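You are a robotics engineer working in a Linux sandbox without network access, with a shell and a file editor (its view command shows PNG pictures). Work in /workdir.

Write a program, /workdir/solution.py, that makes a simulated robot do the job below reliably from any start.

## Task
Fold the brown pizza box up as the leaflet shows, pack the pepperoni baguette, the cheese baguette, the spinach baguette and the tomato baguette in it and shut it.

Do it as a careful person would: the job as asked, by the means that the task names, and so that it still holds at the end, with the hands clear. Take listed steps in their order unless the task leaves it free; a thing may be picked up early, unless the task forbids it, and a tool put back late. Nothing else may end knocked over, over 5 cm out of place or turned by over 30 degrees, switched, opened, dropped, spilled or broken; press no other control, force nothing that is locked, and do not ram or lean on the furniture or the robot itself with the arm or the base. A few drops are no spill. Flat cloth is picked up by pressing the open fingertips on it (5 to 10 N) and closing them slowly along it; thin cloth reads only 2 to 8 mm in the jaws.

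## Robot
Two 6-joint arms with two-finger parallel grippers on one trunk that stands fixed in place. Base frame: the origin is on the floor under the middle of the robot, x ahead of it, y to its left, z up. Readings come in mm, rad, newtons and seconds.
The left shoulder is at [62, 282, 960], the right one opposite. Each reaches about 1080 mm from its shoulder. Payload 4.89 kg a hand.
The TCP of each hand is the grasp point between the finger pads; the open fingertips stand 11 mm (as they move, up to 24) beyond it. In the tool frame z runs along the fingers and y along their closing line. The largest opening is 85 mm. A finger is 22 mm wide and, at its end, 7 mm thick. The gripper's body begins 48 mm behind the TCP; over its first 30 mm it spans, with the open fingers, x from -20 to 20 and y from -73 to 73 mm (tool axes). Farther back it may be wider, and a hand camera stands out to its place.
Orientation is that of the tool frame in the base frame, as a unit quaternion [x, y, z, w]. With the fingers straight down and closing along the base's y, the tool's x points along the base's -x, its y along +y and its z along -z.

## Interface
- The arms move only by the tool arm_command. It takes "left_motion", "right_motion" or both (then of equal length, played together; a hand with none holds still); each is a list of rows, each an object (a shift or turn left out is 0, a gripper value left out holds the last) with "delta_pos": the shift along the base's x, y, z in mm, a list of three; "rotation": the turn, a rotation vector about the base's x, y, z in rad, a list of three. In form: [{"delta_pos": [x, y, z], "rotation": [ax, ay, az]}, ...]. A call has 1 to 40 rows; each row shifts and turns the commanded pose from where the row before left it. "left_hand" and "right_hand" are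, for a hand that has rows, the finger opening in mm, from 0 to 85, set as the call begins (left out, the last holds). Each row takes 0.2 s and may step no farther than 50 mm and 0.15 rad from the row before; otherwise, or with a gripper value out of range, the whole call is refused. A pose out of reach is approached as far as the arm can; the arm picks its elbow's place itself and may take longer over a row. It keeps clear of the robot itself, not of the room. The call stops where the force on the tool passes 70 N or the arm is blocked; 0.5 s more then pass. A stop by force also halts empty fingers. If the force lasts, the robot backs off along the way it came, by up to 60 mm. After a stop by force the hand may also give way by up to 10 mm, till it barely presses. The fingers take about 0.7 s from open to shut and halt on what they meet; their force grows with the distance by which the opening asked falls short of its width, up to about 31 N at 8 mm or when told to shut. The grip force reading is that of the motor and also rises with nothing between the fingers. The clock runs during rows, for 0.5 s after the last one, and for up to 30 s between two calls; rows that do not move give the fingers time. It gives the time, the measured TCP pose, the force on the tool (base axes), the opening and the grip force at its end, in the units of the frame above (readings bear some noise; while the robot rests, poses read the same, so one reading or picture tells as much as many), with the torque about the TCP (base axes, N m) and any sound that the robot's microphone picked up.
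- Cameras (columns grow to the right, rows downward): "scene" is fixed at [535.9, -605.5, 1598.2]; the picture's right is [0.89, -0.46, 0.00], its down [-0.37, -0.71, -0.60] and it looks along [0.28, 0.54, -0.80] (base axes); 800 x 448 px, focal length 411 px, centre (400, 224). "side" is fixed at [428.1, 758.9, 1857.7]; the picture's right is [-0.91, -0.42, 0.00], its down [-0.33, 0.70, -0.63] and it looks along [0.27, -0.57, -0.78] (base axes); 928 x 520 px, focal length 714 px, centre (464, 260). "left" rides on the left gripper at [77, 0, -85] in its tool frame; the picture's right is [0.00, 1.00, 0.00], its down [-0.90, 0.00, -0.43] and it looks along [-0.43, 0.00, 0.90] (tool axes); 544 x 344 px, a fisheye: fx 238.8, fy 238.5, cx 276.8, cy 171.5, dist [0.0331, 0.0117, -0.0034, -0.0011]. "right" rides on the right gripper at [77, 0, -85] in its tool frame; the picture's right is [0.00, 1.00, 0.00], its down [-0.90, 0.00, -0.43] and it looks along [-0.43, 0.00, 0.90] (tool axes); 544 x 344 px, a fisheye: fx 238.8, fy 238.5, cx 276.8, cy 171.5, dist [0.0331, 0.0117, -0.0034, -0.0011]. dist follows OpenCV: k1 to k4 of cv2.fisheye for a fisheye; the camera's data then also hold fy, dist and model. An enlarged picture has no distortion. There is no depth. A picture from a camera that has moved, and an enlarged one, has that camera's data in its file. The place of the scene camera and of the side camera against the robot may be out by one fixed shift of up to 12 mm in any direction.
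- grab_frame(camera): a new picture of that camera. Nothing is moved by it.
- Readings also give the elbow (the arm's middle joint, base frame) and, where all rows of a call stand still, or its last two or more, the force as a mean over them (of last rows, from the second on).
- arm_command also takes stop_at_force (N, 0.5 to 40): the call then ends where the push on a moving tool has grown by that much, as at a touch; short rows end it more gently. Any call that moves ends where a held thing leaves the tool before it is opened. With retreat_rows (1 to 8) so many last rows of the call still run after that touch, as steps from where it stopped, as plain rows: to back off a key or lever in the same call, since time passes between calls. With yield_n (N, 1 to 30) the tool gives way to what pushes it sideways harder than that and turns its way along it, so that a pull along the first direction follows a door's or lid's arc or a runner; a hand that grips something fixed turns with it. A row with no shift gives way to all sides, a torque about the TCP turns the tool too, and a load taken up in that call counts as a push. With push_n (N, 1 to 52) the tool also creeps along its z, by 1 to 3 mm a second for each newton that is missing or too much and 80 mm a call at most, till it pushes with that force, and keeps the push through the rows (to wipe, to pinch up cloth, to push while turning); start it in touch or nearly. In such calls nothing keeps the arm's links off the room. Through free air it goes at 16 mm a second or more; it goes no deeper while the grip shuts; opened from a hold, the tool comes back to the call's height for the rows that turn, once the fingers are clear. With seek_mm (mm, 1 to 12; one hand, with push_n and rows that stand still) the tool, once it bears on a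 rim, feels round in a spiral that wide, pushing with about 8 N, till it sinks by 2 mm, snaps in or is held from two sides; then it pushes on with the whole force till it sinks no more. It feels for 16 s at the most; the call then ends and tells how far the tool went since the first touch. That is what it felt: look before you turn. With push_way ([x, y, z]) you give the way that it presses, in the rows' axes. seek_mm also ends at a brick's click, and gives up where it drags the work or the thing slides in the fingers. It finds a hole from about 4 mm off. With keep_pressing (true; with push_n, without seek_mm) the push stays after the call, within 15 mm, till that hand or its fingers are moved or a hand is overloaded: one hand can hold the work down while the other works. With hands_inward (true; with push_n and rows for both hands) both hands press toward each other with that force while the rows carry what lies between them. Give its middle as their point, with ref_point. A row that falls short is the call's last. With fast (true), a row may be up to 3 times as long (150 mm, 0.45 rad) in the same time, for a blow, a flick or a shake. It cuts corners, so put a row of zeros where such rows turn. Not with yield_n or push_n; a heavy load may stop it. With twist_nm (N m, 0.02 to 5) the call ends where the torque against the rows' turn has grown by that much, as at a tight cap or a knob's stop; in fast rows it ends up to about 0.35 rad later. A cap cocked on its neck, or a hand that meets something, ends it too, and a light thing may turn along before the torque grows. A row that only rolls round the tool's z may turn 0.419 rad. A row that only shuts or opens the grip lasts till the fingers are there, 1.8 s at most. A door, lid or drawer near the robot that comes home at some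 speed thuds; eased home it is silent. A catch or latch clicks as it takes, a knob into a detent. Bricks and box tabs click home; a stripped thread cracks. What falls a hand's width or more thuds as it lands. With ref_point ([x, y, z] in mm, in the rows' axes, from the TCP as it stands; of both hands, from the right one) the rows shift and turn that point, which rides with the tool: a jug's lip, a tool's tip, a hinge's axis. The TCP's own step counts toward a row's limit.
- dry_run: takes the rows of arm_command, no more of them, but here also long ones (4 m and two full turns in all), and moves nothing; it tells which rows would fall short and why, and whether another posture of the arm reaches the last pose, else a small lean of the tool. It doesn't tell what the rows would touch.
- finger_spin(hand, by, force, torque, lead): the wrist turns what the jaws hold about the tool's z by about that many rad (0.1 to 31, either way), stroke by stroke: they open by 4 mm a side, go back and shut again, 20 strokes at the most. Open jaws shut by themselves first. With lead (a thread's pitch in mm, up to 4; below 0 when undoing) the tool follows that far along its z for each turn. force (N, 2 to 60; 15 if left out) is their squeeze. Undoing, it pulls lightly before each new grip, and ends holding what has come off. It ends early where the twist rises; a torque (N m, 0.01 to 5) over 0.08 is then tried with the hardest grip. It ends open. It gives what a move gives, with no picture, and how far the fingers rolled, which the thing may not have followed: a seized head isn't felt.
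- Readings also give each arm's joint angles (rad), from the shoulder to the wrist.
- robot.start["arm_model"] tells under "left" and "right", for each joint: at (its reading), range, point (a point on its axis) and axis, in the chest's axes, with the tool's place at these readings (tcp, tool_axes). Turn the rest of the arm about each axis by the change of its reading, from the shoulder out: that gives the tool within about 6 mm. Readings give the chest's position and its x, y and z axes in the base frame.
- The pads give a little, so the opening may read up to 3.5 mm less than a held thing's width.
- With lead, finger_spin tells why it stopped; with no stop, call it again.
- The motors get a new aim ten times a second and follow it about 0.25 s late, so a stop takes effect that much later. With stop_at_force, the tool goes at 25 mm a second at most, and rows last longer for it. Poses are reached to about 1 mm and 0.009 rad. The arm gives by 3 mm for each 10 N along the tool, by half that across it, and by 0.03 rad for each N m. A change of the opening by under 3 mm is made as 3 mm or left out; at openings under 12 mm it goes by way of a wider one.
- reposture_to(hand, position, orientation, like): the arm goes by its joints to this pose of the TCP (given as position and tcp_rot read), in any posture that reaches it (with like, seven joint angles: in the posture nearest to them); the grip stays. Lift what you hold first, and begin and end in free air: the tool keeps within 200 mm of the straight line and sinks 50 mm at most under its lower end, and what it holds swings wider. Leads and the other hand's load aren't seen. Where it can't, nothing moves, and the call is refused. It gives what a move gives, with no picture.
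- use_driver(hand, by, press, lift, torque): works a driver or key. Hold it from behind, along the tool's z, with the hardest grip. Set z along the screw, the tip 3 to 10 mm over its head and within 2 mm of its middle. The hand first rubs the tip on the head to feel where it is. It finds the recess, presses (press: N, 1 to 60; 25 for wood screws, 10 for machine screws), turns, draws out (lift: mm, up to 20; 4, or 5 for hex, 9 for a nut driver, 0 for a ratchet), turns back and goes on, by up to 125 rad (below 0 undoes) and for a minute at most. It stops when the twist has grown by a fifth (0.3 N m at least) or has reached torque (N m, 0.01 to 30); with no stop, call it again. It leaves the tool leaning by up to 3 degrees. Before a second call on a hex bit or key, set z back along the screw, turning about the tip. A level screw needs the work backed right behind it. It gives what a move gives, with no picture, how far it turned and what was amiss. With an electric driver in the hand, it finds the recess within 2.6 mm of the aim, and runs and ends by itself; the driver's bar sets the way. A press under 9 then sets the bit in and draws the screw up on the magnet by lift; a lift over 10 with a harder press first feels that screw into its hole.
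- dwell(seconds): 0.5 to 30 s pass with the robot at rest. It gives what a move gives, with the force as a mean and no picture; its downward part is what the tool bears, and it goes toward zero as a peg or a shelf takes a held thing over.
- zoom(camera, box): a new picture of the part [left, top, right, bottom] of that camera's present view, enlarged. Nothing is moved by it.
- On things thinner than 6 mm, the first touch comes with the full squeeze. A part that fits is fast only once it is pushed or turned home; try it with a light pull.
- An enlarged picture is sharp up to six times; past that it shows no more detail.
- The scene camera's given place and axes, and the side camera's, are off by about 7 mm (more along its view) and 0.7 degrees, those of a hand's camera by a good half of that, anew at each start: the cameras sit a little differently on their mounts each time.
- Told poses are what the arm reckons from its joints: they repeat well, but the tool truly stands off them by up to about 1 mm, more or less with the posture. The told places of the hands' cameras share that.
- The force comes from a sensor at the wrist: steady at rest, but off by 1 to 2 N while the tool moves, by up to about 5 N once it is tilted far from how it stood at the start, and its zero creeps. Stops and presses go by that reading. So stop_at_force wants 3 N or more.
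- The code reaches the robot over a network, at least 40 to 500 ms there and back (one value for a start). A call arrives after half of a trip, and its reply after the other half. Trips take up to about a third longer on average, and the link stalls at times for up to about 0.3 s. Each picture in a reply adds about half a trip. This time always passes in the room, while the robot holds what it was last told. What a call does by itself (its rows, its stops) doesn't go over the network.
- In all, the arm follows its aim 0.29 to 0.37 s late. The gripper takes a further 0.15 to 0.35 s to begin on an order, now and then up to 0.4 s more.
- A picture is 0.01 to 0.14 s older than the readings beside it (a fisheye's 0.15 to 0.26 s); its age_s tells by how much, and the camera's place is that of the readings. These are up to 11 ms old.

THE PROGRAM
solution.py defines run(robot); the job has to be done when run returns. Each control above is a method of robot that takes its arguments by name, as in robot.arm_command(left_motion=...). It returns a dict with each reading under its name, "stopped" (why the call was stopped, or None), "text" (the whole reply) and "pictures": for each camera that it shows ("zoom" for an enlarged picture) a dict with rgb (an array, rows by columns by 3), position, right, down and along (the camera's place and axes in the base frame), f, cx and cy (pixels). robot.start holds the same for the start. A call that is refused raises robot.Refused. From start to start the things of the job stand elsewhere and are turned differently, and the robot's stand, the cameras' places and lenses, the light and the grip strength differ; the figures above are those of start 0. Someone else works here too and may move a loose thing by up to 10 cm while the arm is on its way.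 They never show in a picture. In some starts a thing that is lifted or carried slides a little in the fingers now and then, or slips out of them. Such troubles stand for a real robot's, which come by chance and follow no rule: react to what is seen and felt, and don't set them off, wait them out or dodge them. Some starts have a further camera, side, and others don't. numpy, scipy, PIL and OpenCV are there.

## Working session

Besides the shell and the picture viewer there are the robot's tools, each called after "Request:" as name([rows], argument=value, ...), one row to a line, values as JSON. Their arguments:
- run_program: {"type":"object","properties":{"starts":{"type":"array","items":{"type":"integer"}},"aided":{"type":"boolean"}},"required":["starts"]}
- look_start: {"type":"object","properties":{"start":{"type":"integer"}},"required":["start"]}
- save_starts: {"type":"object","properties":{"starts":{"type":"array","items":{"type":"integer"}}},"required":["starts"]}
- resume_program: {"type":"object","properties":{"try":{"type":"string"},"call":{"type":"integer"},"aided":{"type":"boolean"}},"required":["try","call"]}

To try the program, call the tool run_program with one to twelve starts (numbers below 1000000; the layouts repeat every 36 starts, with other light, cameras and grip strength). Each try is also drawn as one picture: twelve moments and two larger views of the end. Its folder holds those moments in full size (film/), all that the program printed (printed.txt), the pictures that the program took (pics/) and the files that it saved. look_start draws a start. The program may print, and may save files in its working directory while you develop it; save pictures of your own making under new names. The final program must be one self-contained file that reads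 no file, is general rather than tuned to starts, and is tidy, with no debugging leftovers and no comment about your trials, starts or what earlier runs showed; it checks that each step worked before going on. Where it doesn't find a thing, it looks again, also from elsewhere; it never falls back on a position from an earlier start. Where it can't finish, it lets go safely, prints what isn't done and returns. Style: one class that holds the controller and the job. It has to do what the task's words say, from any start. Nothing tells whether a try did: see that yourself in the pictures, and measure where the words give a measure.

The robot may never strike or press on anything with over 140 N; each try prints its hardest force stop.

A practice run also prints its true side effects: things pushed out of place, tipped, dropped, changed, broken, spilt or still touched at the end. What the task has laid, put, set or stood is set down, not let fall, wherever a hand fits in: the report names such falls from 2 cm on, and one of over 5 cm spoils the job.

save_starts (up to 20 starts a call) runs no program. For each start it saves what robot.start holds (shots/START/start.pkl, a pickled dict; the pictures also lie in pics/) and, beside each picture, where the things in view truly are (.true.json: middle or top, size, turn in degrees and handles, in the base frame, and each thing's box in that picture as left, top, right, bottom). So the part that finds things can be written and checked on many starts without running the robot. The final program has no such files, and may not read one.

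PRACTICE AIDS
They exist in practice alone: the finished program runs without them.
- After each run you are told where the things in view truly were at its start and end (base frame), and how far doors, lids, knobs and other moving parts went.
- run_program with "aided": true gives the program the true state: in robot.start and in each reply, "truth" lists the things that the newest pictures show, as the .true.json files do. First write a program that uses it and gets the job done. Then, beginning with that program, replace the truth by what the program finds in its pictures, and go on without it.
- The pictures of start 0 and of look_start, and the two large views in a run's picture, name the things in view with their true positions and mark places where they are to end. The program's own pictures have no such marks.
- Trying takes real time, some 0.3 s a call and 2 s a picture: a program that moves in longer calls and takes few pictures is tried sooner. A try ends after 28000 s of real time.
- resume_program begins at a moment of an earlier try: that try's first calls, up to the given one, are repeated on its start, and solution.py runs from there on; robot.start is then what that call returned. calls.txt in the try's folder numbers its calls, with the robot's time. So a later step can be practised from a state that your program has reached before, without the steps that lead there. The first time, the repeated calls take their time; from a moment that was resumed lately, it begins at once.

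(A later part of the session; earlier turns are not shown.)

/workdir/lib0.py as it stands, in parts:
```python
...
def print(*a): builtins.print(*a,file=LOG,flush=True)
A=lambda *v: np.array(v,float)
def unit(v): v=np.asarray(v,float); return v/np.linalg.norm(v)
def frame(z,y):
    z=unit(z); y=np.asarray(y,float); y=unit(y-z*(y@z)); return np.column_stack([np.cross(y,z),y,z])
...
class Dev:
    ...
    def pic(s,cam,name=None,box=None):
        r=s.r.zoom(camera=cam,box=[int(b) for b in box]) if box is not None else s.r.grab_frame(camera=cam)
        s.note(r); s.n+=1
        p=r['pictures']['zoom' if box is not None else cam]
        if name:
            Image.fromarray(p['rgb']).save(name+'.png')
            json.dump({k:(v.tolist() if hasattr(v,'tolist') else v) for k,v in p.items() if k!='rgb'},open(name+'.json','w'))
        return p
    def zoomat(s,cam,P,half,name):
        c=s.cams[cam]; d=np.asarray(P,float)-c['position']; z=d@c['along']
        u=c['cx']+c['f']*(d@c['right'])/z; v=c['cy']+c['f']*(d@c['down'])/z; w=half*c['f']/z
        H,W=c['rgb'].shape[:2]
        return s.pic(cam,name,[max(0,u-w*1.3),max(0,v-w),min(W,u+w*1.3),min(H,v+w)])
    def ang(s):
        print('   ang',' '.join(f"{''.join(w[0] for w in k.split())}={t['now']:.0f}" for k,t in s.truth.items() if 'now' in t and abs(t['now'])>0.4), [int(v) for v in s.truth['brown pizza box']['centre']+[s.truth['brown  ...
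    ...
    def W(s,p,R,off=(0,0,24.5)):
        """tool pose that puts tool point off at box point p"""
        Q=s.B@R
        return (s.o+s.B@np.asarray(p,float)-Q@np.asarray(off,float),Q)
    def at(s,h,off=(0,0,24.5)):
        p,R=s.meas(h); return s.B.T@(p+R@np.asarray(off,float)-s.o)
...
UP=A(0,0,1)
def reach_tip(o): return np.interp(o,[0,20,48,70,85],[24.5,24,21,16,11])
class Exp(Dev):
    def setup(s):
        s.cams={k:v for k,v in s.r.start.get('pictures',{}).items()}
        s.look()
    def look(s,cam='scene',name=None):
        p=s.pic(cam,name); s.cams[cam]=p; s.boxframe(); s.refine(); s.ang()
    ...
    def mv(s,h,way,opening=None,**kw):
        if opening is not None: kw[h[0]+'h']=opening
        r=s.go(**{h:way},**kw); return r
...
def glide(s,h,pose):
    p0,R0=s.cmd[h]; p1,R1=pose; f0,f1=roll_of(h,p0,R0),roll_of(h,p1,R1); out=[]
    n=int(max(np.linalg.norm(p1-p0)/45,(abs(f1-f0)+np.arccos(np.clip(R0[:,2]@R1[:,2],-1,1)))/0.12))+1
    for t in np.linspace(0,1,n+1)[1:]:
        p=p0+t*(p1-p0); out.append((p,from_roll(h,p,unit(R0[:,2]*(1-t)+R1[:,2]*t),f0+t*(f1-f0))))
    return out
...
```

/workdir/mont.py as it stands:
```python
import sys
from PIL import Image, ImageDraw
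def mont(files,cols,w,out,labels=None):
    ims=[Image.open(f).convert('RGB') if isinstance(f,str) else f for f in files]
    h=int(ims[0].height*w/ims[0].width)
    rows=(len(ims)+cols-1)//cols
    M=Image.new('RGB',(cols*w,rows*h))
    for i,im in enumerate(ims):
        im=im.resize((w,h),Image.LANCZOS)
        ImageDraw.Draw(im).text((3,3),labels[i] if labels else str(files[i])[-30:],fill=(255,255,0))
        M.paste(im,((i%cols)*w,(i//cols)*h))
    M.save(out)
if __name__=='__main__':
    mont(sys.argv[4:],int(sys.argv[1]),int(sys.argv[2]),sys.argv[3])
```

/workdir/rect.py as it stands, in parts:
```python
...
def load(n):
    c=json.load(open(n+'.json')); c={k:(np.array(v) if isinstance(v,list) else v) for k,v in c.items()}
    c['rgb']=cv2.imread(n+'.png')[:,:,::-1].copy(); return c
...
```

View /workdir/v/a.png

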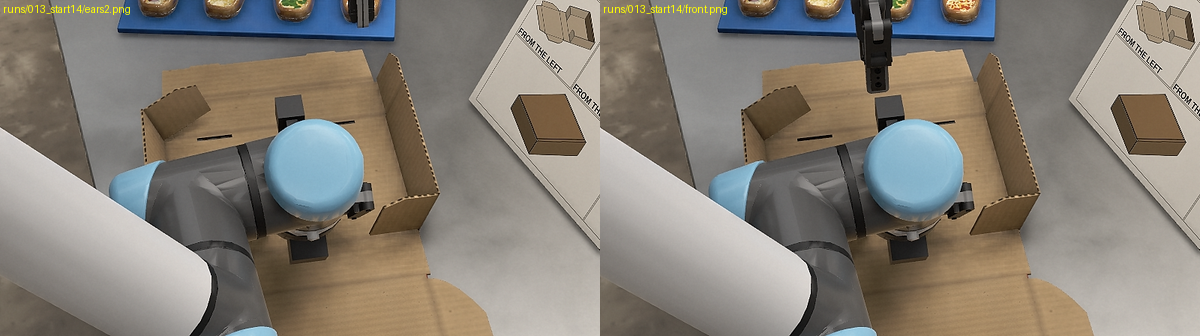

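```bash
cd /workdir && cat lib0.py && cat e3.py && ls
```

```text
import numpy as np, json
from PIL import Image
from scipy.spatial.transform import Rotation as Rot
np.set_printoptions(precision=1,suppress=True,linewidth=200)
import builtins
LOG=open('log.txt','w')
def print(*a): builtins.print(*a,file=LOG,flush=True)
A=lambda *v: np.array(v,float)
def unit(v): v=np.asarray(v,float); return v/np.linalg.norm(v)
def frame(z,y):
    z=unit(z); y=np.asarray(y,float); y=unit(y-z*(y@z)); return np.column_stack([np.cross(y,z),y,z])
def rx(d): return Rot.from_euler('x',d,degrees=True).as_matrix()
def ry(d): return Rot.from_euler('y',d,degrees=True).as_matrix()
def rz(d): return Rot.from_euler('z',d,degrees=True).as_matrix()
DOWN=frame([0,0,-1],[0,1,0])
class Dev:
    def __init__(s,robot):
        s.r=robot; s.last=robot.start; s.cmd={}; s.n=0
        for h in ('left','right'): s.sync(h)
        s.truth={}
        s.note(robot.start)
    def note(s,r):
        for t in r.get('truth') or []:
            if isinstance(t,dict): s.truth[t['name'].replace('brown pizza box ','')]=t
    def sync(s,h): s.cmd[h]=s.meas(h)
    def meas(s,h): return np.array(s.last[h+'_position'],float), Rot.from_quat(s.last[h+'_tcp_rot']).as_matrix()
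    def rows(s,h,way,step=40,turn=0.13):
        p,R=s.cmd[h]; out=[]
        for q,Q in way:
            q=p if q is None else np.asarray(q,float); Q=R if Q is None else Q
            rv=Rot.from_matrix(Q@R.T).as_rotvec(); d=q-p
            n=max(1,int(np.ceil(max(np.linalg.norm(d)/step,np.linalg.norm(rv)/turn))))
            out+=[{'delta_pos':(d/n).tolist(),'rotation':(rv/n).tolist()}]*n
            p,R=q,Q
        return out,(p,R)
    def go(s,left=None,right=None,step=40,turn=0.13,lh=None,rh=None,tag='',**kw):
        rows={}
        for h,w in (('left',left),('right',right)):
            if w is not None: rows[h],s.cmd[h]=s.rows(h,w,step,turn)
        n=max(len(v) for v in rows.values())
        for h in rows: rows[h]=rows[h]+[{'delta_pos':[0,0,0]}]*(n-len(rows[h]))
        for i in range(0,n,40):
            a={h+'_motion':v[i:i+40] for h,v in rows.items()}
            if lh is not None: a['left_hand']=lh
            if rh is not None: a['right_hand']=rh
            r=s.r.arm_command(**a,**kw); s.last=r; s.note(r); s.n+=1
            if r['stopped']:
                break
        msg=f"[{s.n}] {tag} t={r['t']}"
        for h in rows:
            p,R=s.meas(h)
            msg+=f" {h[0]} tip={s.at(h) if hasattr(s,'B') else p} e={p-s.cmd[h][0]} F={np.array(r[h+'_force'])} o={r[h+'_opening']}"
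            if np.linalg.norm(p-s.cmd[h][0])>12 and not r['stopped'] and 'push_n' not in kw: msg+=' SHORT '+' '.join(l for l in r['text'].split('\n') if not l.startswith(('left','right','chest','t:','truth')))[:200]
            if r['stopped'] or 'push_n' in kw or 'yield_n' in kw: s.sync(h)
        print(msg, (r['stopped'] or '')[:60])
        return r
    def pic(s,cam,name=None,box=None):
        r=s.r.zoom(camera=cam,box=[int(b) for b in box]) if box is not None else s.r.grab_frame(camera=cam)
        s.note(r); s.n+=1
        p=r['pictures']['zoom' if box is not None else cam]
        if name:
            Image.fromarray(p['rgb']).save(name+'.png')
            json.dump({k:(v.tolist() if hasattr(v,'tolist') else v) for k,v in p.items() if k!='rgb'},open(name+'.json','w'))
        return p
    def zoomat(s,cam,P,half,name):
        c=s.cams[cam]; d=np.asarray(P,float)-c['position']; z=d@c['along']
        u=c['cx']+c['f']*(d@c['right'])/z; v=c['cy']+c['f']*(d@c['down'])/z; w=half*c['f']/z
        H,W=c['rgb'].shape[:2]
        return s.pic(cam,name,[max(0,u-w*1.3),max(0,v-w),min(W,u+w*1.3),min(H,v+w)])
    def ang(s):
        print('   ang',' '.join(f"{''.join(w[0] for w in k.split())}={t['now']:.0f}" for k,t in s.truth.items() if 'now' in t and abs(t['now'])>0.4), [int(v) for v in s.truth['brown pizza box']['centre']+[s.truth['brown pizza box']['yaw']]] if 'brown pizza box' in s.truth else '')
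    def boxframe(s):
        T=s.truth; b=T['brown pizza box']
        s.o=A(b['centre'][0],b['centre'][1],740); s.B=rz(b['yaw']+180)
    def W(s,p,R,off=(0,0,24.5)):
        """tool pose that puts tool point off at box point p"""
        Q=s.B@R
        return (s.o+s.B@np.asarray(p,float)-Q@np.asarray(off,float),Q)
    def at(s,h,off=(0,0,24.5)):
        p,R=s.meas(h); return s.B.T@(p+R@np.asarray(off,float)-s.o)
def camR(along,right):
    a=unit(along); r=np.asarray(right,float); r=unit(r-a*(r@a)); dn=np.cross(a,r)
    C=np.column_stack([[0,1,0],[-0.902,0,-0.4318],[-0.4318,0,0.902]])
    return Rot.from_matrix(np.column_stack([r,dn,a])@C.T).as_matrix()
UP=A(0,0,1)
def reach_tip(o): return np.interp(o,[0,20,48,70,85],[24.5,24,21,16,11])
class Exp(Dev):
    def setup(s):
        s.cams={k:v for k,v in s.r.start.get('pictures',{}).items()}
        s.look()
    def look(s,cam='scene',name=None):
        p=s.pic(cam,name); s.cams[cam]=p; s.boxframe(); s.refine(); s.ang()
    def refine(s):
        T=s.truth; L={'right side':(-119,0),'left side':(119,0),'back wall':(0,-86.5),'front wall':(0,86.5)}
        P=[];Q=[]
        for k,v in L.items():
            if k in T: P.append(v); Q.append(T[k]['pivot'][:2])
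        if 'lid' in T and 'back wall' in T and abs(T['back wall']['now'])<2: P.append((0,-139.7)); Q.append(T['lid']['pivot'][:2])
        P.append((0,0)); Q.append(T['brown pizza box']['centre'][:2])
        if len(P)<3: return
        P=np.array(P,float);Q=np.array(Q,float); p=P-P.mean(0); q=Q-Q.mean(0)
        a=np.arctan2((p[:,0]*q[:,1]-p[:,1]*q[:,0]).sum(),(p*q).sum()); s.B=rz(np.degrees(a)); s.o=A(*(Q.mean(0)-s.B[:2,:2]@P.mean(0)),740)
    def mv(s,h,way,opening=None,**kw):
        if opening is not None: kw[h[0]+'h']=opening
        r=s.go(**{h:way},**kw); return r
    def F(s,h): return s.B.T@np.array(s.last[h+'_force'])
    def hold(s,h,xy,R,force=40,opening=50):
        F=(0,0,reach_tip(opening)); W=s.W
        s.mv(h,s.glide(h,W((*xy,110),R,F))+[W((*xy,20),R,F)],opening)
        s.mv(h,[W((*xy,-3),R,F)],stop_at_force=4,step=5)
        s.mv(h,[(None,None)]*5,push_n=force,push_way=[0,0,-1],keep_pressing=True,tag='hold')
    def rise(s,h,z=130):
        s.sync(h); p,R=s.cmd[h]; r=s.mv(h,[(A(p[0],p[1],740+z),None)])
        if r['stopped']: s.mv(h,[(A(p[0],p[1],740+z),None)])
    def lift(s,h,H,u,L,camside,over,name,push=14,first=30,lap=12,opening=85,upto=90,a2=10):
        H=A(*H,1.5); u=A(*u,0); W=s.W
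        z=unit(-UP-5/opening*u); y=np.cross(z,A(*camside,0)); R=frame(z,y); F=(0,opening/2*np.sign(y@u),reach_tip(opening))
        E=H+u*(L+6)
        s.mv(h,s.glide(h,W(E+UP*110,R,F))+[W(E+UP*6,R,F)],opening)
        s.mv(h,[W(E-UP*5,R,F)],stop_at_force=3,step=2)
        E[2]=s.at(h,F)[2]; E-=u*9
        for k in range(4):
            s.mv(h,[W(E,R,F)]+[(None,None)]*2,step=3); f=s.F(h)@u; msg=f'{k} {f:.1f}'
            if f>push*0.85: break
            E-=u*min(3,(push-f)/2.2)
        c=s.at(h,F); pre=(c-E)@u; H0=E+u*pre-u*L; print('edge',c,round(pre,1),msg)
        def P(a,pre=0,lap=0):
            t=np.radians(a)
            if a<=90: return W(H0+u*(L-pre)*np.cos(t)+UP*max(0,(L-0.3*pre)*np.sin(t)-lap),R,F)
            return W(H0+(L-lap)*(u*np.cos(t)+UP*np.sin(t)),R,F)
        s.mv(h,[P(a,pre) for a in np.linspace(0,first,10)[1:]]+[(None,None)]*2,tag='stroke1'); s.ang()
        s.mv(h,[P(first,-3),P(0,-4)]); s.ang()
        s.mv(h,[P(a,np.interp(a,[10,20,50],[0,pre,1]),min(lap,a*0.013*L)) for a in np.linspace(a2,upto,17)]+[(None,None)]*2,tag='stroke2'); s.ang()
        if over>90:
            s.mv(h,[P(a,0,lap) for a in np.linspace(95,over,10)]+[(None,None)]*2,tag='over'); s.ang()
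            s.mv(h,[P(a,0,lap) for a in np.linspace(over,91,5)]+[P(70,0,lap),P(60,-8,lap)])
            s.rise(h); s.ang()
        return R,F
    def ear(s,h,sx,sy,side,over,R):
        W=s.W; t=np.radians(side); zt=22; zc=40
        xh=sx*(119+zc/np.tan(t))
        def P(a,r=36,rho=12.5):
            a=np.radians(a); e=A(-sx*np.sin(a),sy*np.cos(a),0); n=A(sx*np.cos(a),sy*np.sin(a),0)
            return W(A(xh,sy*83.2,zt)+r*e+n*(rho+1.5),R)
        p0=P(-25)
        s.mv(h,s.glide(h,(p0[0]+UP*90,p0[1]))+[p0],0)
        s.mv(h,[P(a) for a in np.arange(-15,over+1,10)]+[(None,None)]*2,tag='ear'); s.ang()
        s.mv(h,[P(a) for a in np.arange(over,49,-15)]); s.rise(h); s.ang()
def arm_axes(h,p,z):
    b=A(60,420 if h=='left' else -420,960); d=-134 if h=='left' else 134
    w=p-242*z; q=w-b; rho=np.hypot(q[0],q[1]); a=np.arctan2(q[1],q[0])-np.arcsin(d/rho)
    er=A(np.cos(a),np.sin(a),0); et=A(-er[1],er[0],0); a5=unit(np.cross(z,et)); v=w-100*a5
    return a5, 817-np.hypot((v-b)@er,v[2]-b[2])
def roll_of(h,p,R):
    a5,_=arm_axes(h,p,R[:,2]); return np.arctan2(np.cross(-a5,R[:,0])@R[:,2],-a5@R[:,0])
def from_roll(h,p,z,phi):
    a5,_=arm_axes(h,p,z); x=-a5*np.cos(phi)+np.cross(z,-a5)*np.sin(phi); return np.column_stack([x,np.cross(z,x),z])
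def glide(s,h,pose):
    p0,R0=s.cmd[h]; p1,R1=pose; f0,f1=roll_of(h,p0,R0),roll_of(h,p1,R1); out=[]
    n=int(max(np.linalg.norm(p1-p0)/45,(abs(f1-f0)+np.arccos(np.clip(R0[:,2]@R1[:,2],-1,1)))/0.12))+1
    for t in np.linspace(0,1,n+1)[1:]:
        p=p0+t*(p1-p0); out.append((p,from_roll(h,p,unit(R0[:,2]*(1-t)+R1[:,2]*t),f0+t*(f1-f0))))
    return out
Dev.glide=glide
def run(robot):
    d=Exp(robot); d.setup(); W=d.W; d.pic('right')
    R=ry(-12)@rx(-10)@rz(-90)@DOWN
    d.ear('left',1,1,76,140,R)
    d.pic('left'); d.pic('side')
    R,F=d.lift('left',(0,86.5),(0,1),110,(-1,0),0,'front',push=14,first=22,lap=15,opening=50,a2=5,upto=80)
    d.zoomat('side',d.o,170,'front'); d.pic('scene')
    for y,z in ((90,85),(75,75),(60,65),(50,55),(48,45),(52,35)):
        d.mv('left',[W((0,y,z),R,F)]+[(None,None)]*2,step=5,tag=f'in{y},{z}'); d.ang()
    d.zoomat('side',d.o,170,'front2'); d.pic('scene')
    d.mv('left',[W((0,55,60),R,F),W((0,100,110),R,F),W((0,140,130),R,F)],step=10,tag='out'); d.ang()
    d.zoomat('side',d.o,170,'front3')
e1.py
e2.py
e3.py
geo.py
lib0.py
maps.py
mont.py
pics
rect.py
runs
sh.sh
shots
solution.py
start0
summ.py
v
```

View /workdir/start0/pics/000_scene.png

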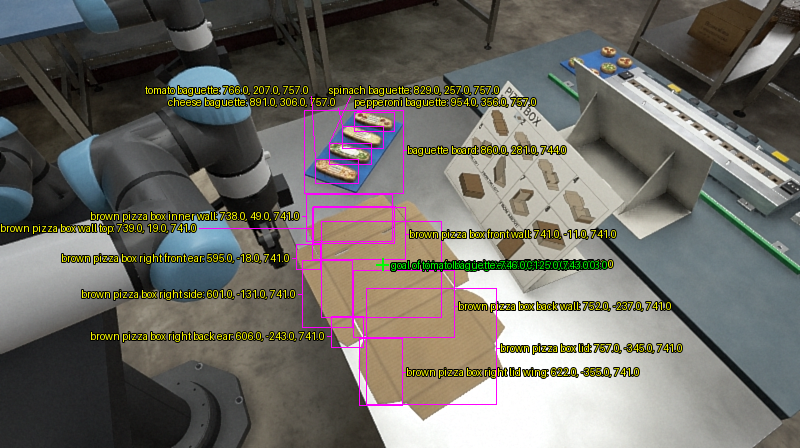

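```bash
cd /workdir && ls runs | tail -5; ls runs/014_start14; cat runs/014_start14/calls.txt | sed -n 44,75p | cut -c1-160; cat sh.sh; python3 -c "
import json
t=json.load(open('shots/14/pics/000_scene.true.json'))
for k in (t if isinstance(t,list) else t.get('things',t)): print(k)
" | cut -c1-420
```

```text
010_start5
011_start14
012_start14
013_start14
014_start14
calls.txt
film
film.png
log.txt
pics
printed.txt
solution.py
44 113.5 s arm_command
45 118.0 s arm_command
46 120.2 s arm_command
47 121.7 s arm_command
48 122.0 s grab_frame
49 122.4 s grab_frame
50 126.5 s arm_command
51 131.0 s arm_command
52 133.3 s arm_command
53 134.8 s arm_command
54 135.1 s grab_frame
55 135.4 s grab_frame
56 140.1 s arm_command
57 141.9 s arm_command
58 143.8 s arm_command
59 145.4 s arm_command
60 148.5 s arm_command
61 150.0 s arm_command
62 154.6 s arm_command
R=$(ls -d runs/* | tail -1); echo $R; sed 's/e=\[[^]]*\]//; s/ o=[0-9.]*//; s/stopped in row/STOP/; s/(.* hand): the force on the tool.*//; s/  */ /g' $R/log.txt | cut -c1-${W:-120} | grep -v '^\[[0-9]*\] t=[^S]*$'
{'name': 'brown pizza box', 'centre': [713.0, -110.0, 741.0], 'size': [238.0, 173.0, 3.0], 'yaw': 172.0, 'tilt': 0, 'foot_top_z': [740.0, 743.0], 'box': [304, 225, 423, 295]}
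{'name': 'pepperoni baguette', 'centre': [664.0, 251.0, 757.0], 'size': [130.0, 46.0, 19.0], 'yaw': -108.0, 'tilt': 0, 'foot_top_z': [748.0, 767.0], 'box': [293, 143, 315, 179]}
{'name': 'brown pizza box inside', 'top': [713.0, -112.0, 743.0], 'size': [211.0, 136.0], 'yaw': 172.0}
{'name': 'cheese baguette', 'centre': [739.0, 224.0, 757.0], 'size': [130.0, 46.0, 19.0], 'yaw': -113.0, 'tilt': 0, 'foot_top_z': [748.0, 767.0], 'box': [324, 144, 347, 180]}
{'name': 'spinach baguette', 'centre': [814.0, 196.0, 757.0], 'size': [130.0, 46.0, 19.0], 'yaw': -109.0, 'tilt': 0, 'foot_top_z': [748.0, 767.0], 'box': [357, 145, 377, 181]}
{'name': 'tomato baguette', 'centre': [889.0, 168.0, 757.0], 'size': [130.0, 46.0, 19.0], 'yaw': -111.0, 'tilt': 0, 'foot_top_z': [748.0, 767.0], 'box': [388, 146, 408, 182]}
{'name': 'brown pizza box right back ear', 'centre': [553.0, -201.0, 741.0], 'handles': [[554.0, -224.0, 741.0]], 'moves': 'turns', 'axis': [-0.99, 0.14, 0.0], 'pivot': [557.0, -172.0, 741.0], 'now': 0.0, 'shut_open': [90.0, 0.0], 'box': [283, 293, 309, 319]}
{'name': 'brown pizza box right side', 'centre': [569.0, -89.0, 741.0], 'moves': 'turns', 'axis': [0.14, 0.99, 0.0], 'pivot': [596.0, -93.0, 741.0], 'now': 0.0, 'shut_open': [90.0, 0.0], 'box': [280, 237, 308, 297]}
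{'name': 'brown pizza box right lid wing', 'centre': [547.0, -313.0, 741.0], 'handles': [[529.0, -323.0, 741.0]], 'moves': 'turns', 'axis': [0.14, 0.99, 0.0], 'pivot': [568.0, -313.0, 741.0], 'now': 0.0, 'shut_open': [90.0, 0.0], 'box': [291, 317, 318, 382]}
{'name': 'brown pizza box back wall', 'centre': [697.0, -223.0, 741.0], 'moves': 'turns', 'axis': [-0.99, 0.14, 0.0], 'pivot': [701.0, -196.0, 741.0], 'now': -0.0, 'shut_open': [90.0, 0.0], 'box': [309, 280, 428, 315]}
{'name': 'brown pizza box right front ear', 'centre': [586.0, 22.0, 741.0], 'handles': [[593.0, 44.0, 741.0]], 'moves': 'turns', 'axis': [0.99, -0.14, 0.0], 'pivot': [581.0, -7.0, 741.0], 'now': -0.0, 'shut_open': [90.0, 0.0], 'box': [280, 220, 302, 240]}
{'name': 'brown pizza box lid', 'centre': [681.0, -329.0, 741.0], 'moves': 'turns', 'axis': [-0.99, 0.14, 0.0], 'pivot': [693.0, -249.0, 741.0], 'now': 0.0, 'shut_open': [90.0, 0.0], 'box': [312, 300, 444, 386]}
{'name': 'baguette board', 'centre': [777.0, 210.0, 744.0], 'size': [170.0, 320.0, 8.0], 'yaw': -110.0, 'tilt': 0, 'foot_top_z': [740.0, 748.0], 'box': [284, 144, 414, 190]}
{'name': 'brown pizza box front wall', 'centre': [730.0, 2.0, 741.0], 'moves': 'turns', 'axis': [0.99, -0.14, 0.0], 'pivot': [726.0, -25.0, 741.0], 'now': -0.0, 'shut_open': [90.0, 0.0], 'box': [302, 210, 408, 236]}
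{'name': 'brown pizza box inner wall', 'centre': [738.0, 60.0, 741.0], 'handles': [[741.0, 78.0, 741.0]], 'moves': 'turns', 'axis': [0.99, -0.14, 0.0], 'pivot': [734.0, 34.0, 741.0], 'now': -0.0, 'shut_open': [90.0, 0.0], 'box': [303, 195, 402, 219]}
{'name': 'brown pizza box wall top', 'centre': [734.0, 31.0, 741.0], 'moves': 'turns', 'axis': [0.99, -0.14, 0.0], 'pivot': [733.0, 28.0, 741.0], 'now': -0.0, 'shut_open': [90.0, 0.0], 'box': [304, 208, 402, 220]}
```

```bash
cd /workdir && cat >> lib0.py <<'EOF'
def seat(s,h,H,u,L,camside,push=14,opening=85):
    H=A(*H,1.5); u=A(*u,0); W=s.W
    z=unit(-UP-5/opening*u); y=np.cross(z,A(*camside,0)); R=frame(z,y); F=(0,opening/2*np.sign(y@u),reach_tip(opening))
    E=H+u*(L+6)
    s.mv(h,s.glide(h,W(E+UP*110,R,F))+[W(E+UP*6,R,F)],opening)
    s.mv(h,[W(E-UP*5,R,F)],stop_at_force=3,step=2)
    E[2]=s.at(h,F)[2]; E-=u*9
    for k in range(4):
        s.mv(h,[W(E,R,F)]+[(None,None)]*2,step=3); f=s.F(h)@u; msg=f'{k} {f:.1f}'
        if f>push*0.85: break
        E-=u*min(3,(push-f)/2.2)
    c=s.at(h,F); pre=(c-E)@u; H0=E+u*pre-u*L; print('edge',c,round(pre,1),msg)
    return R,F,H0,pre
Exp.seat=seat
ST=[(None,None)]*2
EOF
cat > e4.py <<'EOF'
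def run(robot):
    d=Exp(robot); d.setup(); W=d.W; d.look('side'); d.pic('left')
    R,F,H0,pre=d.seat('left',(0,86.5),(0,1),110,(-1,0),opening=50)
    def P(a):
        r=np.interp(a,[0,22,45,70,90,110,130],[110-pre,108-pre,97,90,85,80,70]); t=np.radians(a)
        return W(H0+A(0,r*np.cos(t),r*np.sin(t)),R,F)
    a0=0
    for a1 in (22,45,70,90,110,130):
        d.mv('left',[P(a) for a in np.linspace(a0,a1,7)[1:]]+ST,tag=f'a{a1}'); d.ang(); a0=a1
        if a1 in (45,90,130): d.zoomat('side',d.o+d.B@A(0,70,40),140,f'f{a1}')
    d.mv('left',[P(a) for a in np.linspace(130,80,7)[1:]]+[W((0,190,110),R,F)]+ST,tag='out'); d.ang()
    d.zoomat('side',d.o+d.B@A(0,70,40),140,'fout')
EOF
cat lib0.py e4.py > solution.py
```

```text
(no output)
```

Request:
resume_program(try="014_start14", call=53, aided=true)

```text
start 14: the program ran to its end; ended at 168 s after 19 calls; force stops 0; side effects: snack box is still touched; picture: runs/015_start14/film.png
truly, at the start (base frame, mm): brown pizza box middle [713.0, -110.0, 741.0], turned 172.0 degrees; pepperoni baguette middle [664.0, 251.0, 757.0], turned -108.0 degrees; brown pizza box inside top [713.0, -112.0, 743.0], turned 172.0 degrees; cheese baguette middle [739.0, 224.0, 757.0], turned -113.0 degrees; spinach baguette middle [814.0, 196.0, 757.0], turned -109.0 degrees; tomato baguette middle [889.0, 168.0, 757.0], turned -111.0 degrees; brown pizza box right back ear middle [553.0, -201.0, 741.0], turned to 0.0 degrees (shut 90.0, open 0.0); brown pizza box right side middle [569.0, -89.0, 741.0], turned to 0.0 degrees (shut 90.0, open 0.0); brown pizza box right lid wing middle [547.0, -313.0, 741.0], turned to 0.0 degrees (shut 90.0, open 0.0); brown pizza box back wall middle [697.0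, -223.0, 741.0], turned to -0.0 degrees (shut 90.0, open 0.0); brown pizza box right front ear middle [586.0, 22.0, 741.0], turned to -0.0 degrees (shut 90.0, open 0.0); brown pizza box lid middle [681.0, -329.0, 741.0], turned to 0.0 degrees (shut 90.0, open 0.0); baguette board middle [777.0, 210.0, 744.0], turned -110.0 degrees; brown pizza box front wall middle [730.0, 2.0, 741.0], turned to -0.0 degrees (shut 90.0, open 0.0); brown pizza box inner wall middle [738.0, 60.0, 741.0], turned to -0.0 degrees (shut 90.0, open 0.0); brown pizza box wall top middle [734.0, 31.0, 741.0], turned to -0.0 degrees (shut 90.0, open 0.0)
truly, at the end (base frame, mm): brown pizza box middle [718.0, -111.0, 741.0], turned 172.0 degrees; pepperoni baguette middle [664.0, 251.0, 757.0], turned -108.0 degrees; brown pizza box inside top [718.0, -113.0, 743.0], turned 172.0 degrees; cheese baguette middle [739.0, 224.0, 757.0], turned -113.0 degrees; spinach baguette middle [814.0, 196.0, 757.0], turned -109.0 degrees; tomato baguette middle [889.0, 168.0, 757.0], turned -111.0 degrees; brown pizza box back wall middle [703.0, -223.0, 742.0], turned to 0.0 degrees (shut 90.0, open 0.0); brown pizza box right back ear middle [604.0, -189.0, 776.0], turned to 71.6 degrees (shut 90.0, open 0.0); brown pizza box left back ear middle [806.0, -216.0, 776.0], turned to 72.1 degrees (shut 90.0, open 0.0); brown pizza box inner wall middle [741.0, 60.0, 745.0], turned to -1.6 degrees (shut 90.0, open 0.0); brown pizza box wall top middle [737.0, 31.0, 742.0], turned to 6.8 degrees (shut 90.0, open 0.0); brown pizza box front wall middle [733.0, 1.0, 742.0], turned to 0.1 degrees (shut 90.0, open 0.0); brown pizza box right side middle [591.0, -94.0, 767.0], turned to 70.1 degrees (shut 90.0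, open 0.0); brown pizza box left side middle [845.0, -128.0, 767.0], turned to 70.3 degrees (shut 90.0, open 0.0); brown pizza box lid middle [688.0, -330.0, 742.0], turned to -0.0 degrees (shut 90.0, open 0.0); brown pizza box right front ear middle [630.0, -6.0, 776.0], turned to 71.7 degrees (shut 90.0, open 0.0)
truly, parts that move: brown pizza box right back ear turns from 90 (shut) to 0 (open) degrees: 0 at the start, 0 to 71.6 on the way, 71.6 at the end; brown pizza box right side turns from 90 (shut) to 0 (open) degrees: 0 at the start, 0 to 70.1 on the way, 70.1 at the end; brown pizza box right lid wing turns from 90 (shut) to 0 (open) degrees: 0 at the start, 0 to 0 on the way, 0 at the end; brown pizza box back wall turns from 90 (shut) to 0 (open) degrees: -0 at the start, -0 to -0 on the way, 0 at the end; brown pizza box right front ear turns from 90 (shut) to 0 (open) degrees: -0 at the start, -0 to 71.8 on the way, 71.7 at the end; brown pizza box lid turns from 90 (shut) to 0 (open) degrees: 0 at the start, 0 to 0 on the way, -0 at the end; brown pizza box front wall turns from 90 (shut) to 0 (open) degrees: -0 at the start, -0 to 9.5 on the way, 0.1 at the end; brown pizza box inner wall turns from 90 (shut) to 0 (open) degrees: -0 at the start, -1.6 to 12.2 on the way, -1.6 at the end
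```

```bash
cd /workdir && W=170 sh sh.sh; cd runs/015_start14 && python3 ../../mont.py 4 400 ../../v/m.png f45.png f90.png f130.png fout.png
```

```text
runs/015_start14
 ang lfe=71 rbe=72 lbe=72 rs=70 ls=70 [717, -110, 741, 172]
 ang lfe=71 rbe=72 lbe=72 rs=70 ls=70 [717, -110, 741, 172]
[5] t=142.3 l tip=[ -0.2 176.8 -0.5] F=[-0.5 0.5 1.8] STOP 5 
edge [ 0.7 195.1 1.4] 5.6 2 13.2
[9] a22 t=149.8 l tip=[ 1. 159. 39.1] F=[ 1.5 11. 2.8] 
 ang lfe=71 rbe=72 lbe=72 rs=70 ls=70 fw=10 wt=13 iw=12 rfe=72 [718, -111, 741, 172]
[10] a45 t=152.3 l tip=[ -0.1 128.4 67.9] F=[-0.1 0.4 0.1] 
 ang lfe=71 rbe=72 lbe=72 rs=70 ls=70 wt=7 iw=-2 rfe=72 [718, -111, 741, 172]
[12] a70 t=155.5 l tip=[ 0.1 90.8 84.1] F=[-0.3 0.5 0.1] 
 ang lfe=71 rbe=72 lbe=72 rs=70 ls=70 wt=7 iw=-2 rfe=72 [718, -111, 741, 172]
[13] a90 t=158.0 l tip=[ 0.7 59.9 84.4] F=[-0.6 0.6 0.2] 
 ang lfe=71 rbe=72 lbe=72 rs=70 ls=70 wt=7 iw=-2 rfe=72 [718, -111, 741, 172]
[15] a110 t=161.2 l tip=[-0. 32.7 74.7] F=[-0.5 0.7 0.3] 
 ang lfe=71 rbe=72 lbe=72 rs=70 ls=70 wt=7 iw=-2 rfe=72 [718, -111, 741, 172]
[16] a130 t=163.6 l tip=[ 0.1 14.7 53.3] F=[-0.5 0.5 0.5] 
 ang lfe=71 rbe=72 lbe=72 rs=70 ls=70 wt=7 iw=-2 rfe=72 [718, -111, 741, 172]
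[18] out t=167.5 l tip=[ 0.1 164.9 108. ] F=[-0.6 -0.2 0.5] 
 ang lfe=71 rbe=72 lbe=72 rs=70 ls=70 wt=7 iw=-2 rfe=72 [718, -111, 741, 172]
```

View /workdir/v/m.png

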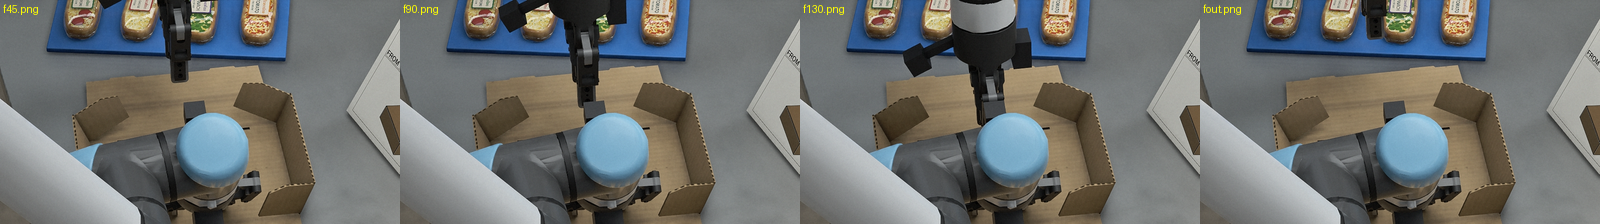

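```bash
cd /workdir && cat > e4.py <<'EOF'
def run(robot):
    d=Exp(robot); d.setup(); W=d.W; d.look('side'); d.pic('left')
    R,F,H0,pre=d.seat('left',(0,86.5),(0,1),110,(-1,0),opening=50)
    def P(a):
        r=np.interp(a,[0,22,45,70,90,110,130],[110-pre,108-pre,97,90,85,80,70]); t=np.radians(a)
        return W(H0+A(0,r*np.cos(t),r*np.sin(t)),R,F)
    a0=0
    for a1 in (10,20,25,30,34,38,42,46):
        d.mv('left',[P(a) for a in np.linspace(a0,a1,4)[1:]]+ST); a0=a1
        T=d.truth; al=np.radians(np.cumsum([T[k]['now'] for k in ('front wall','wall top','inner wall')])); L=A(53,6.7,50.3)
        print(a1,'pad',d.at('left',F),'edge',A(86.5+L@np.cos(al),1.5+L@np.sin(al)),'F',d.F('left'),[T[k]['now'] for k in ('front wall','wall top','inner wall')],T['front wall']['pivot'])
        if a1 in (30,38): d.pic('left',f'h{a1}')
EOF
cat lib0.py e4.py > solution.py
```

```text
(no output)
```

Request:
resume_program(try="014_start14", call=53, aided=true)

```text
start 14: the program ran to its end; ended at 163 s after 18 calls; force stops 0; side effects: snack box is still touched; picture: runs/016_start14/film.png
truly, at the start (base frame, mm): brown pizza box middle [713.0, -110.0, 741.0], turned 172.0 degrees; pepperoni baguette middle [664.0, 251.0, 757.0], turned -108.0 degrees; brown pizza box inside top [713.0, -112.0, 743.0], turned 172.0 degrees; cheese baguette middle [739.0, 224.0, 757.0], turned -113.0 degrees; spinach baguette middle [814.0, 196.0, 757.0], turned -109.0 degrees; tomato baguette middle [889.0, 168.0, 757.0], turned -111.0 degrees; brown pizza box right back ear middle [553.0, -201.0, 741.0], turned to 0.0 degrees (shut 90.0, open 0.0); brown pizza box right side middle [569.0, -89.0, 741.0], turned to 0.0 degrees (shut 90.0, open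 0.0); brown pizza box right lid wing middle [547.0, -313.0, 741.0], turned to 0.0 degrees (shut 90.0, open 0.0); brown pizza box back wall middle [697.0, -223.0, 741.0], turned to -0.0 degrees (shut 90.0, open 0.0); brown pizza box right front ear middle [586.0, 22.0, 741.0], turned to -0.0 degrees (shut 90.0, open 0.0); brown pizza box lid middle [681.0, -329.0, 741.0], turned to 0.0 degrees (shut 90.0, open 0.0); baguette board middle [777.0, 210.0, 744.0], turned -110.0 degrees; brown pizza box front wall middle [730.0, 2.0, 741.0], turned to -0.0 degrees (shut 90.0, open 0.0); brown pizza box inner wall middle [738.0, 60.0, 741.0], turned to -0.0 degrees (shut 90.0, open 0.0); brown pizza box wall top middle [734.0, 31.0, 741.0], turned to -0.0 degrees (shut 90.0, open 0.0)
truly, at the end (base frame, mm): brown pizza box middle [718.0, -112.0, 741.0], turned 172.0 degrees; pepperoni baguette middle [664.0, 251.0, 757.0], turned -108.0 degrees; brown pizza box inside top [718.0, -113.0, 743.0], turned 172.0 degrees; cheese baguette middle [739.0, 224.0, 757.0], turned -113.0 degrees; spinach baguette middle [814.0, 196.0, 757.0], turned -109.0 degrees; tomato baguette middle [889.0, 168.0, 757.0], turned -111.0 degrees; brown pizza box back wall middle [702.0, -224.0, 742.0], turned to 0.0 degrees (shut 90.0, open 0.0); brown pizza box wall top middle [737.0, 30.0, 742.0], turned to 7.3 degrees (shut 90.0, open 0.0); brown pizza box front wall middle [733.0, 1.0, 742.0], turned to 0.2 degrees (shut 90.0, open 0.0); brown pizza box inner wall middle [741.0, 59.0, 745.0], turned to -1.5 degrees (shut 90.0, open 0.0); brown pizza box right back ear middle [604.0, -189.0, 776.0], turned to 71.6 degrees (shut 90.0, open 0.0); brown pizza box left back ear middle [806.0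, -217.0, 776.0], turned to 72.1 degrees (shut 90.0, open 0.0); brown pizza box right front ear middle [629.0, -6.0, 776.0], turned to 71.7 degrees (shut 90.0, open 0.0); brown pizza box left front ear middle [831.0, -33.0, 776.0], turned to 70.8 degrees (shut 90.0, open 0.0); brown pizza box right side middle [591.0, -94.0, 767.0], turned to 70.1 degrees (shut 90.0, open 0.0); brown pizza box left side middle [845.0, -129.0, 767.0], turned to 70.3 degrees (shut 90.0, open 0.0)
truly, parts that move: brown pizza box right back ear turns from 90 (shut) to 0 (open) degrees: 0 at the start, 0 to 71.6 on the way, 71.6 at the end; brown pizza box right side turns from 90 (shut) to 0 (open) degrees: 0 at the start, 0 to 70.1 on the way, 70.1 at the end; brown pizza box right lid wing turns from 90 (shut) to 0 (open) degrees: 0 at the start, 0 to 0 on the way, 0 at the end; brown pizza box back wall turns from 90 (shut) to 0 (open) degrees: -0 at the start, -0 to -0 on the way, 0 at the end; brown pizza box right front ear turns from 90 (shut) to 0 (open) degrees: -0 at the start, -0 to 71.8 on the way, 71.7 at the end; brown pizza box lid turns from 90 (shut) to 0 (open) degrees: 0 at the start, 0 to 0 on the way, -0 at the end; brown pizza box front wall turns from 90 (shut) to 0 (open) degrees: -0 at the start, -0 to 12.7 on the way, 0.2 at the end; brown pizza box inner wall turns from 90 (shut) to 0 (open) degrees: -0 at the start, -1.5 to 14.3 on the way, -1.5 at the end
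```

```bash
cd /workdir && W=170 sh sh.sh
```

```text
runs/016_start14
 ang lfe=71 rbe=72 lbe=72 rs=70 ls=70 [717, -110, 741, 172]
 ang lfe=71 rbe=72 lbe=72 rs=70 ls=70 [717, -110, 741, 172]
[5] t=142.3 l tip=[ -0.2 176.8 -0.5] F=[-0.5 0.5 1.8] STOP 5 
edge [ 0.7 195.1 1.4] 5.6 2 13.2
10 pad [ 1. 192. 19.8] edge [194.1 20.5] F [ 0. 13. 1.5] [3.4, 6.9, 6.7] [729.0, -25.0, 742.0]
20 pad [ 0.9 185.9 37.2] edge [188.2 37.7] F [ 0.6 11. 2.4] [8.4, 11.8, 11.1] [729.0, -25.0, 742.0]
25 pad [ 0.9 181.5 45.4] edge [184. 45.8] F [ 0.3 10.1 2.6] [11.1, 14.1, 13.2] [729.0, -26.0, 742.0]
30 pad [ 1.1 176.3 52.9] edge [178.4 53.3] F [-0.3 9.2 3. ] [12.7, 19.7, 14.3] [729.0, -26.0, 742.0]
34 pad [ 0.9 170.5 58.3] edge [173.4 57.5] F [-0.3 7.3 2.9] [12.4, 26.8, 14.3] [730.0, -26.0, 742.0]
38 pad [ 0.1 163.6 61.3] edge [196.2 7.8] F [-1. 0.3 -0.5] [0.2, 7.3, -1.5] [730.0, -26.0, 742.0]
42 pad [ 0.1 157.8 66. ] edge [196.2 7.8] F [-0.6 0.4 -0.2] [0.2, 7.3, -1.5] [730.0, -26.0, 742.0]
46 pad [ 0.2 152.4 70.2] edge [196.2 7.8] F [-0.5 0.4 0.1] [0.2, 7.3, -1.5] [730.0, -26.0, 742.0]
```

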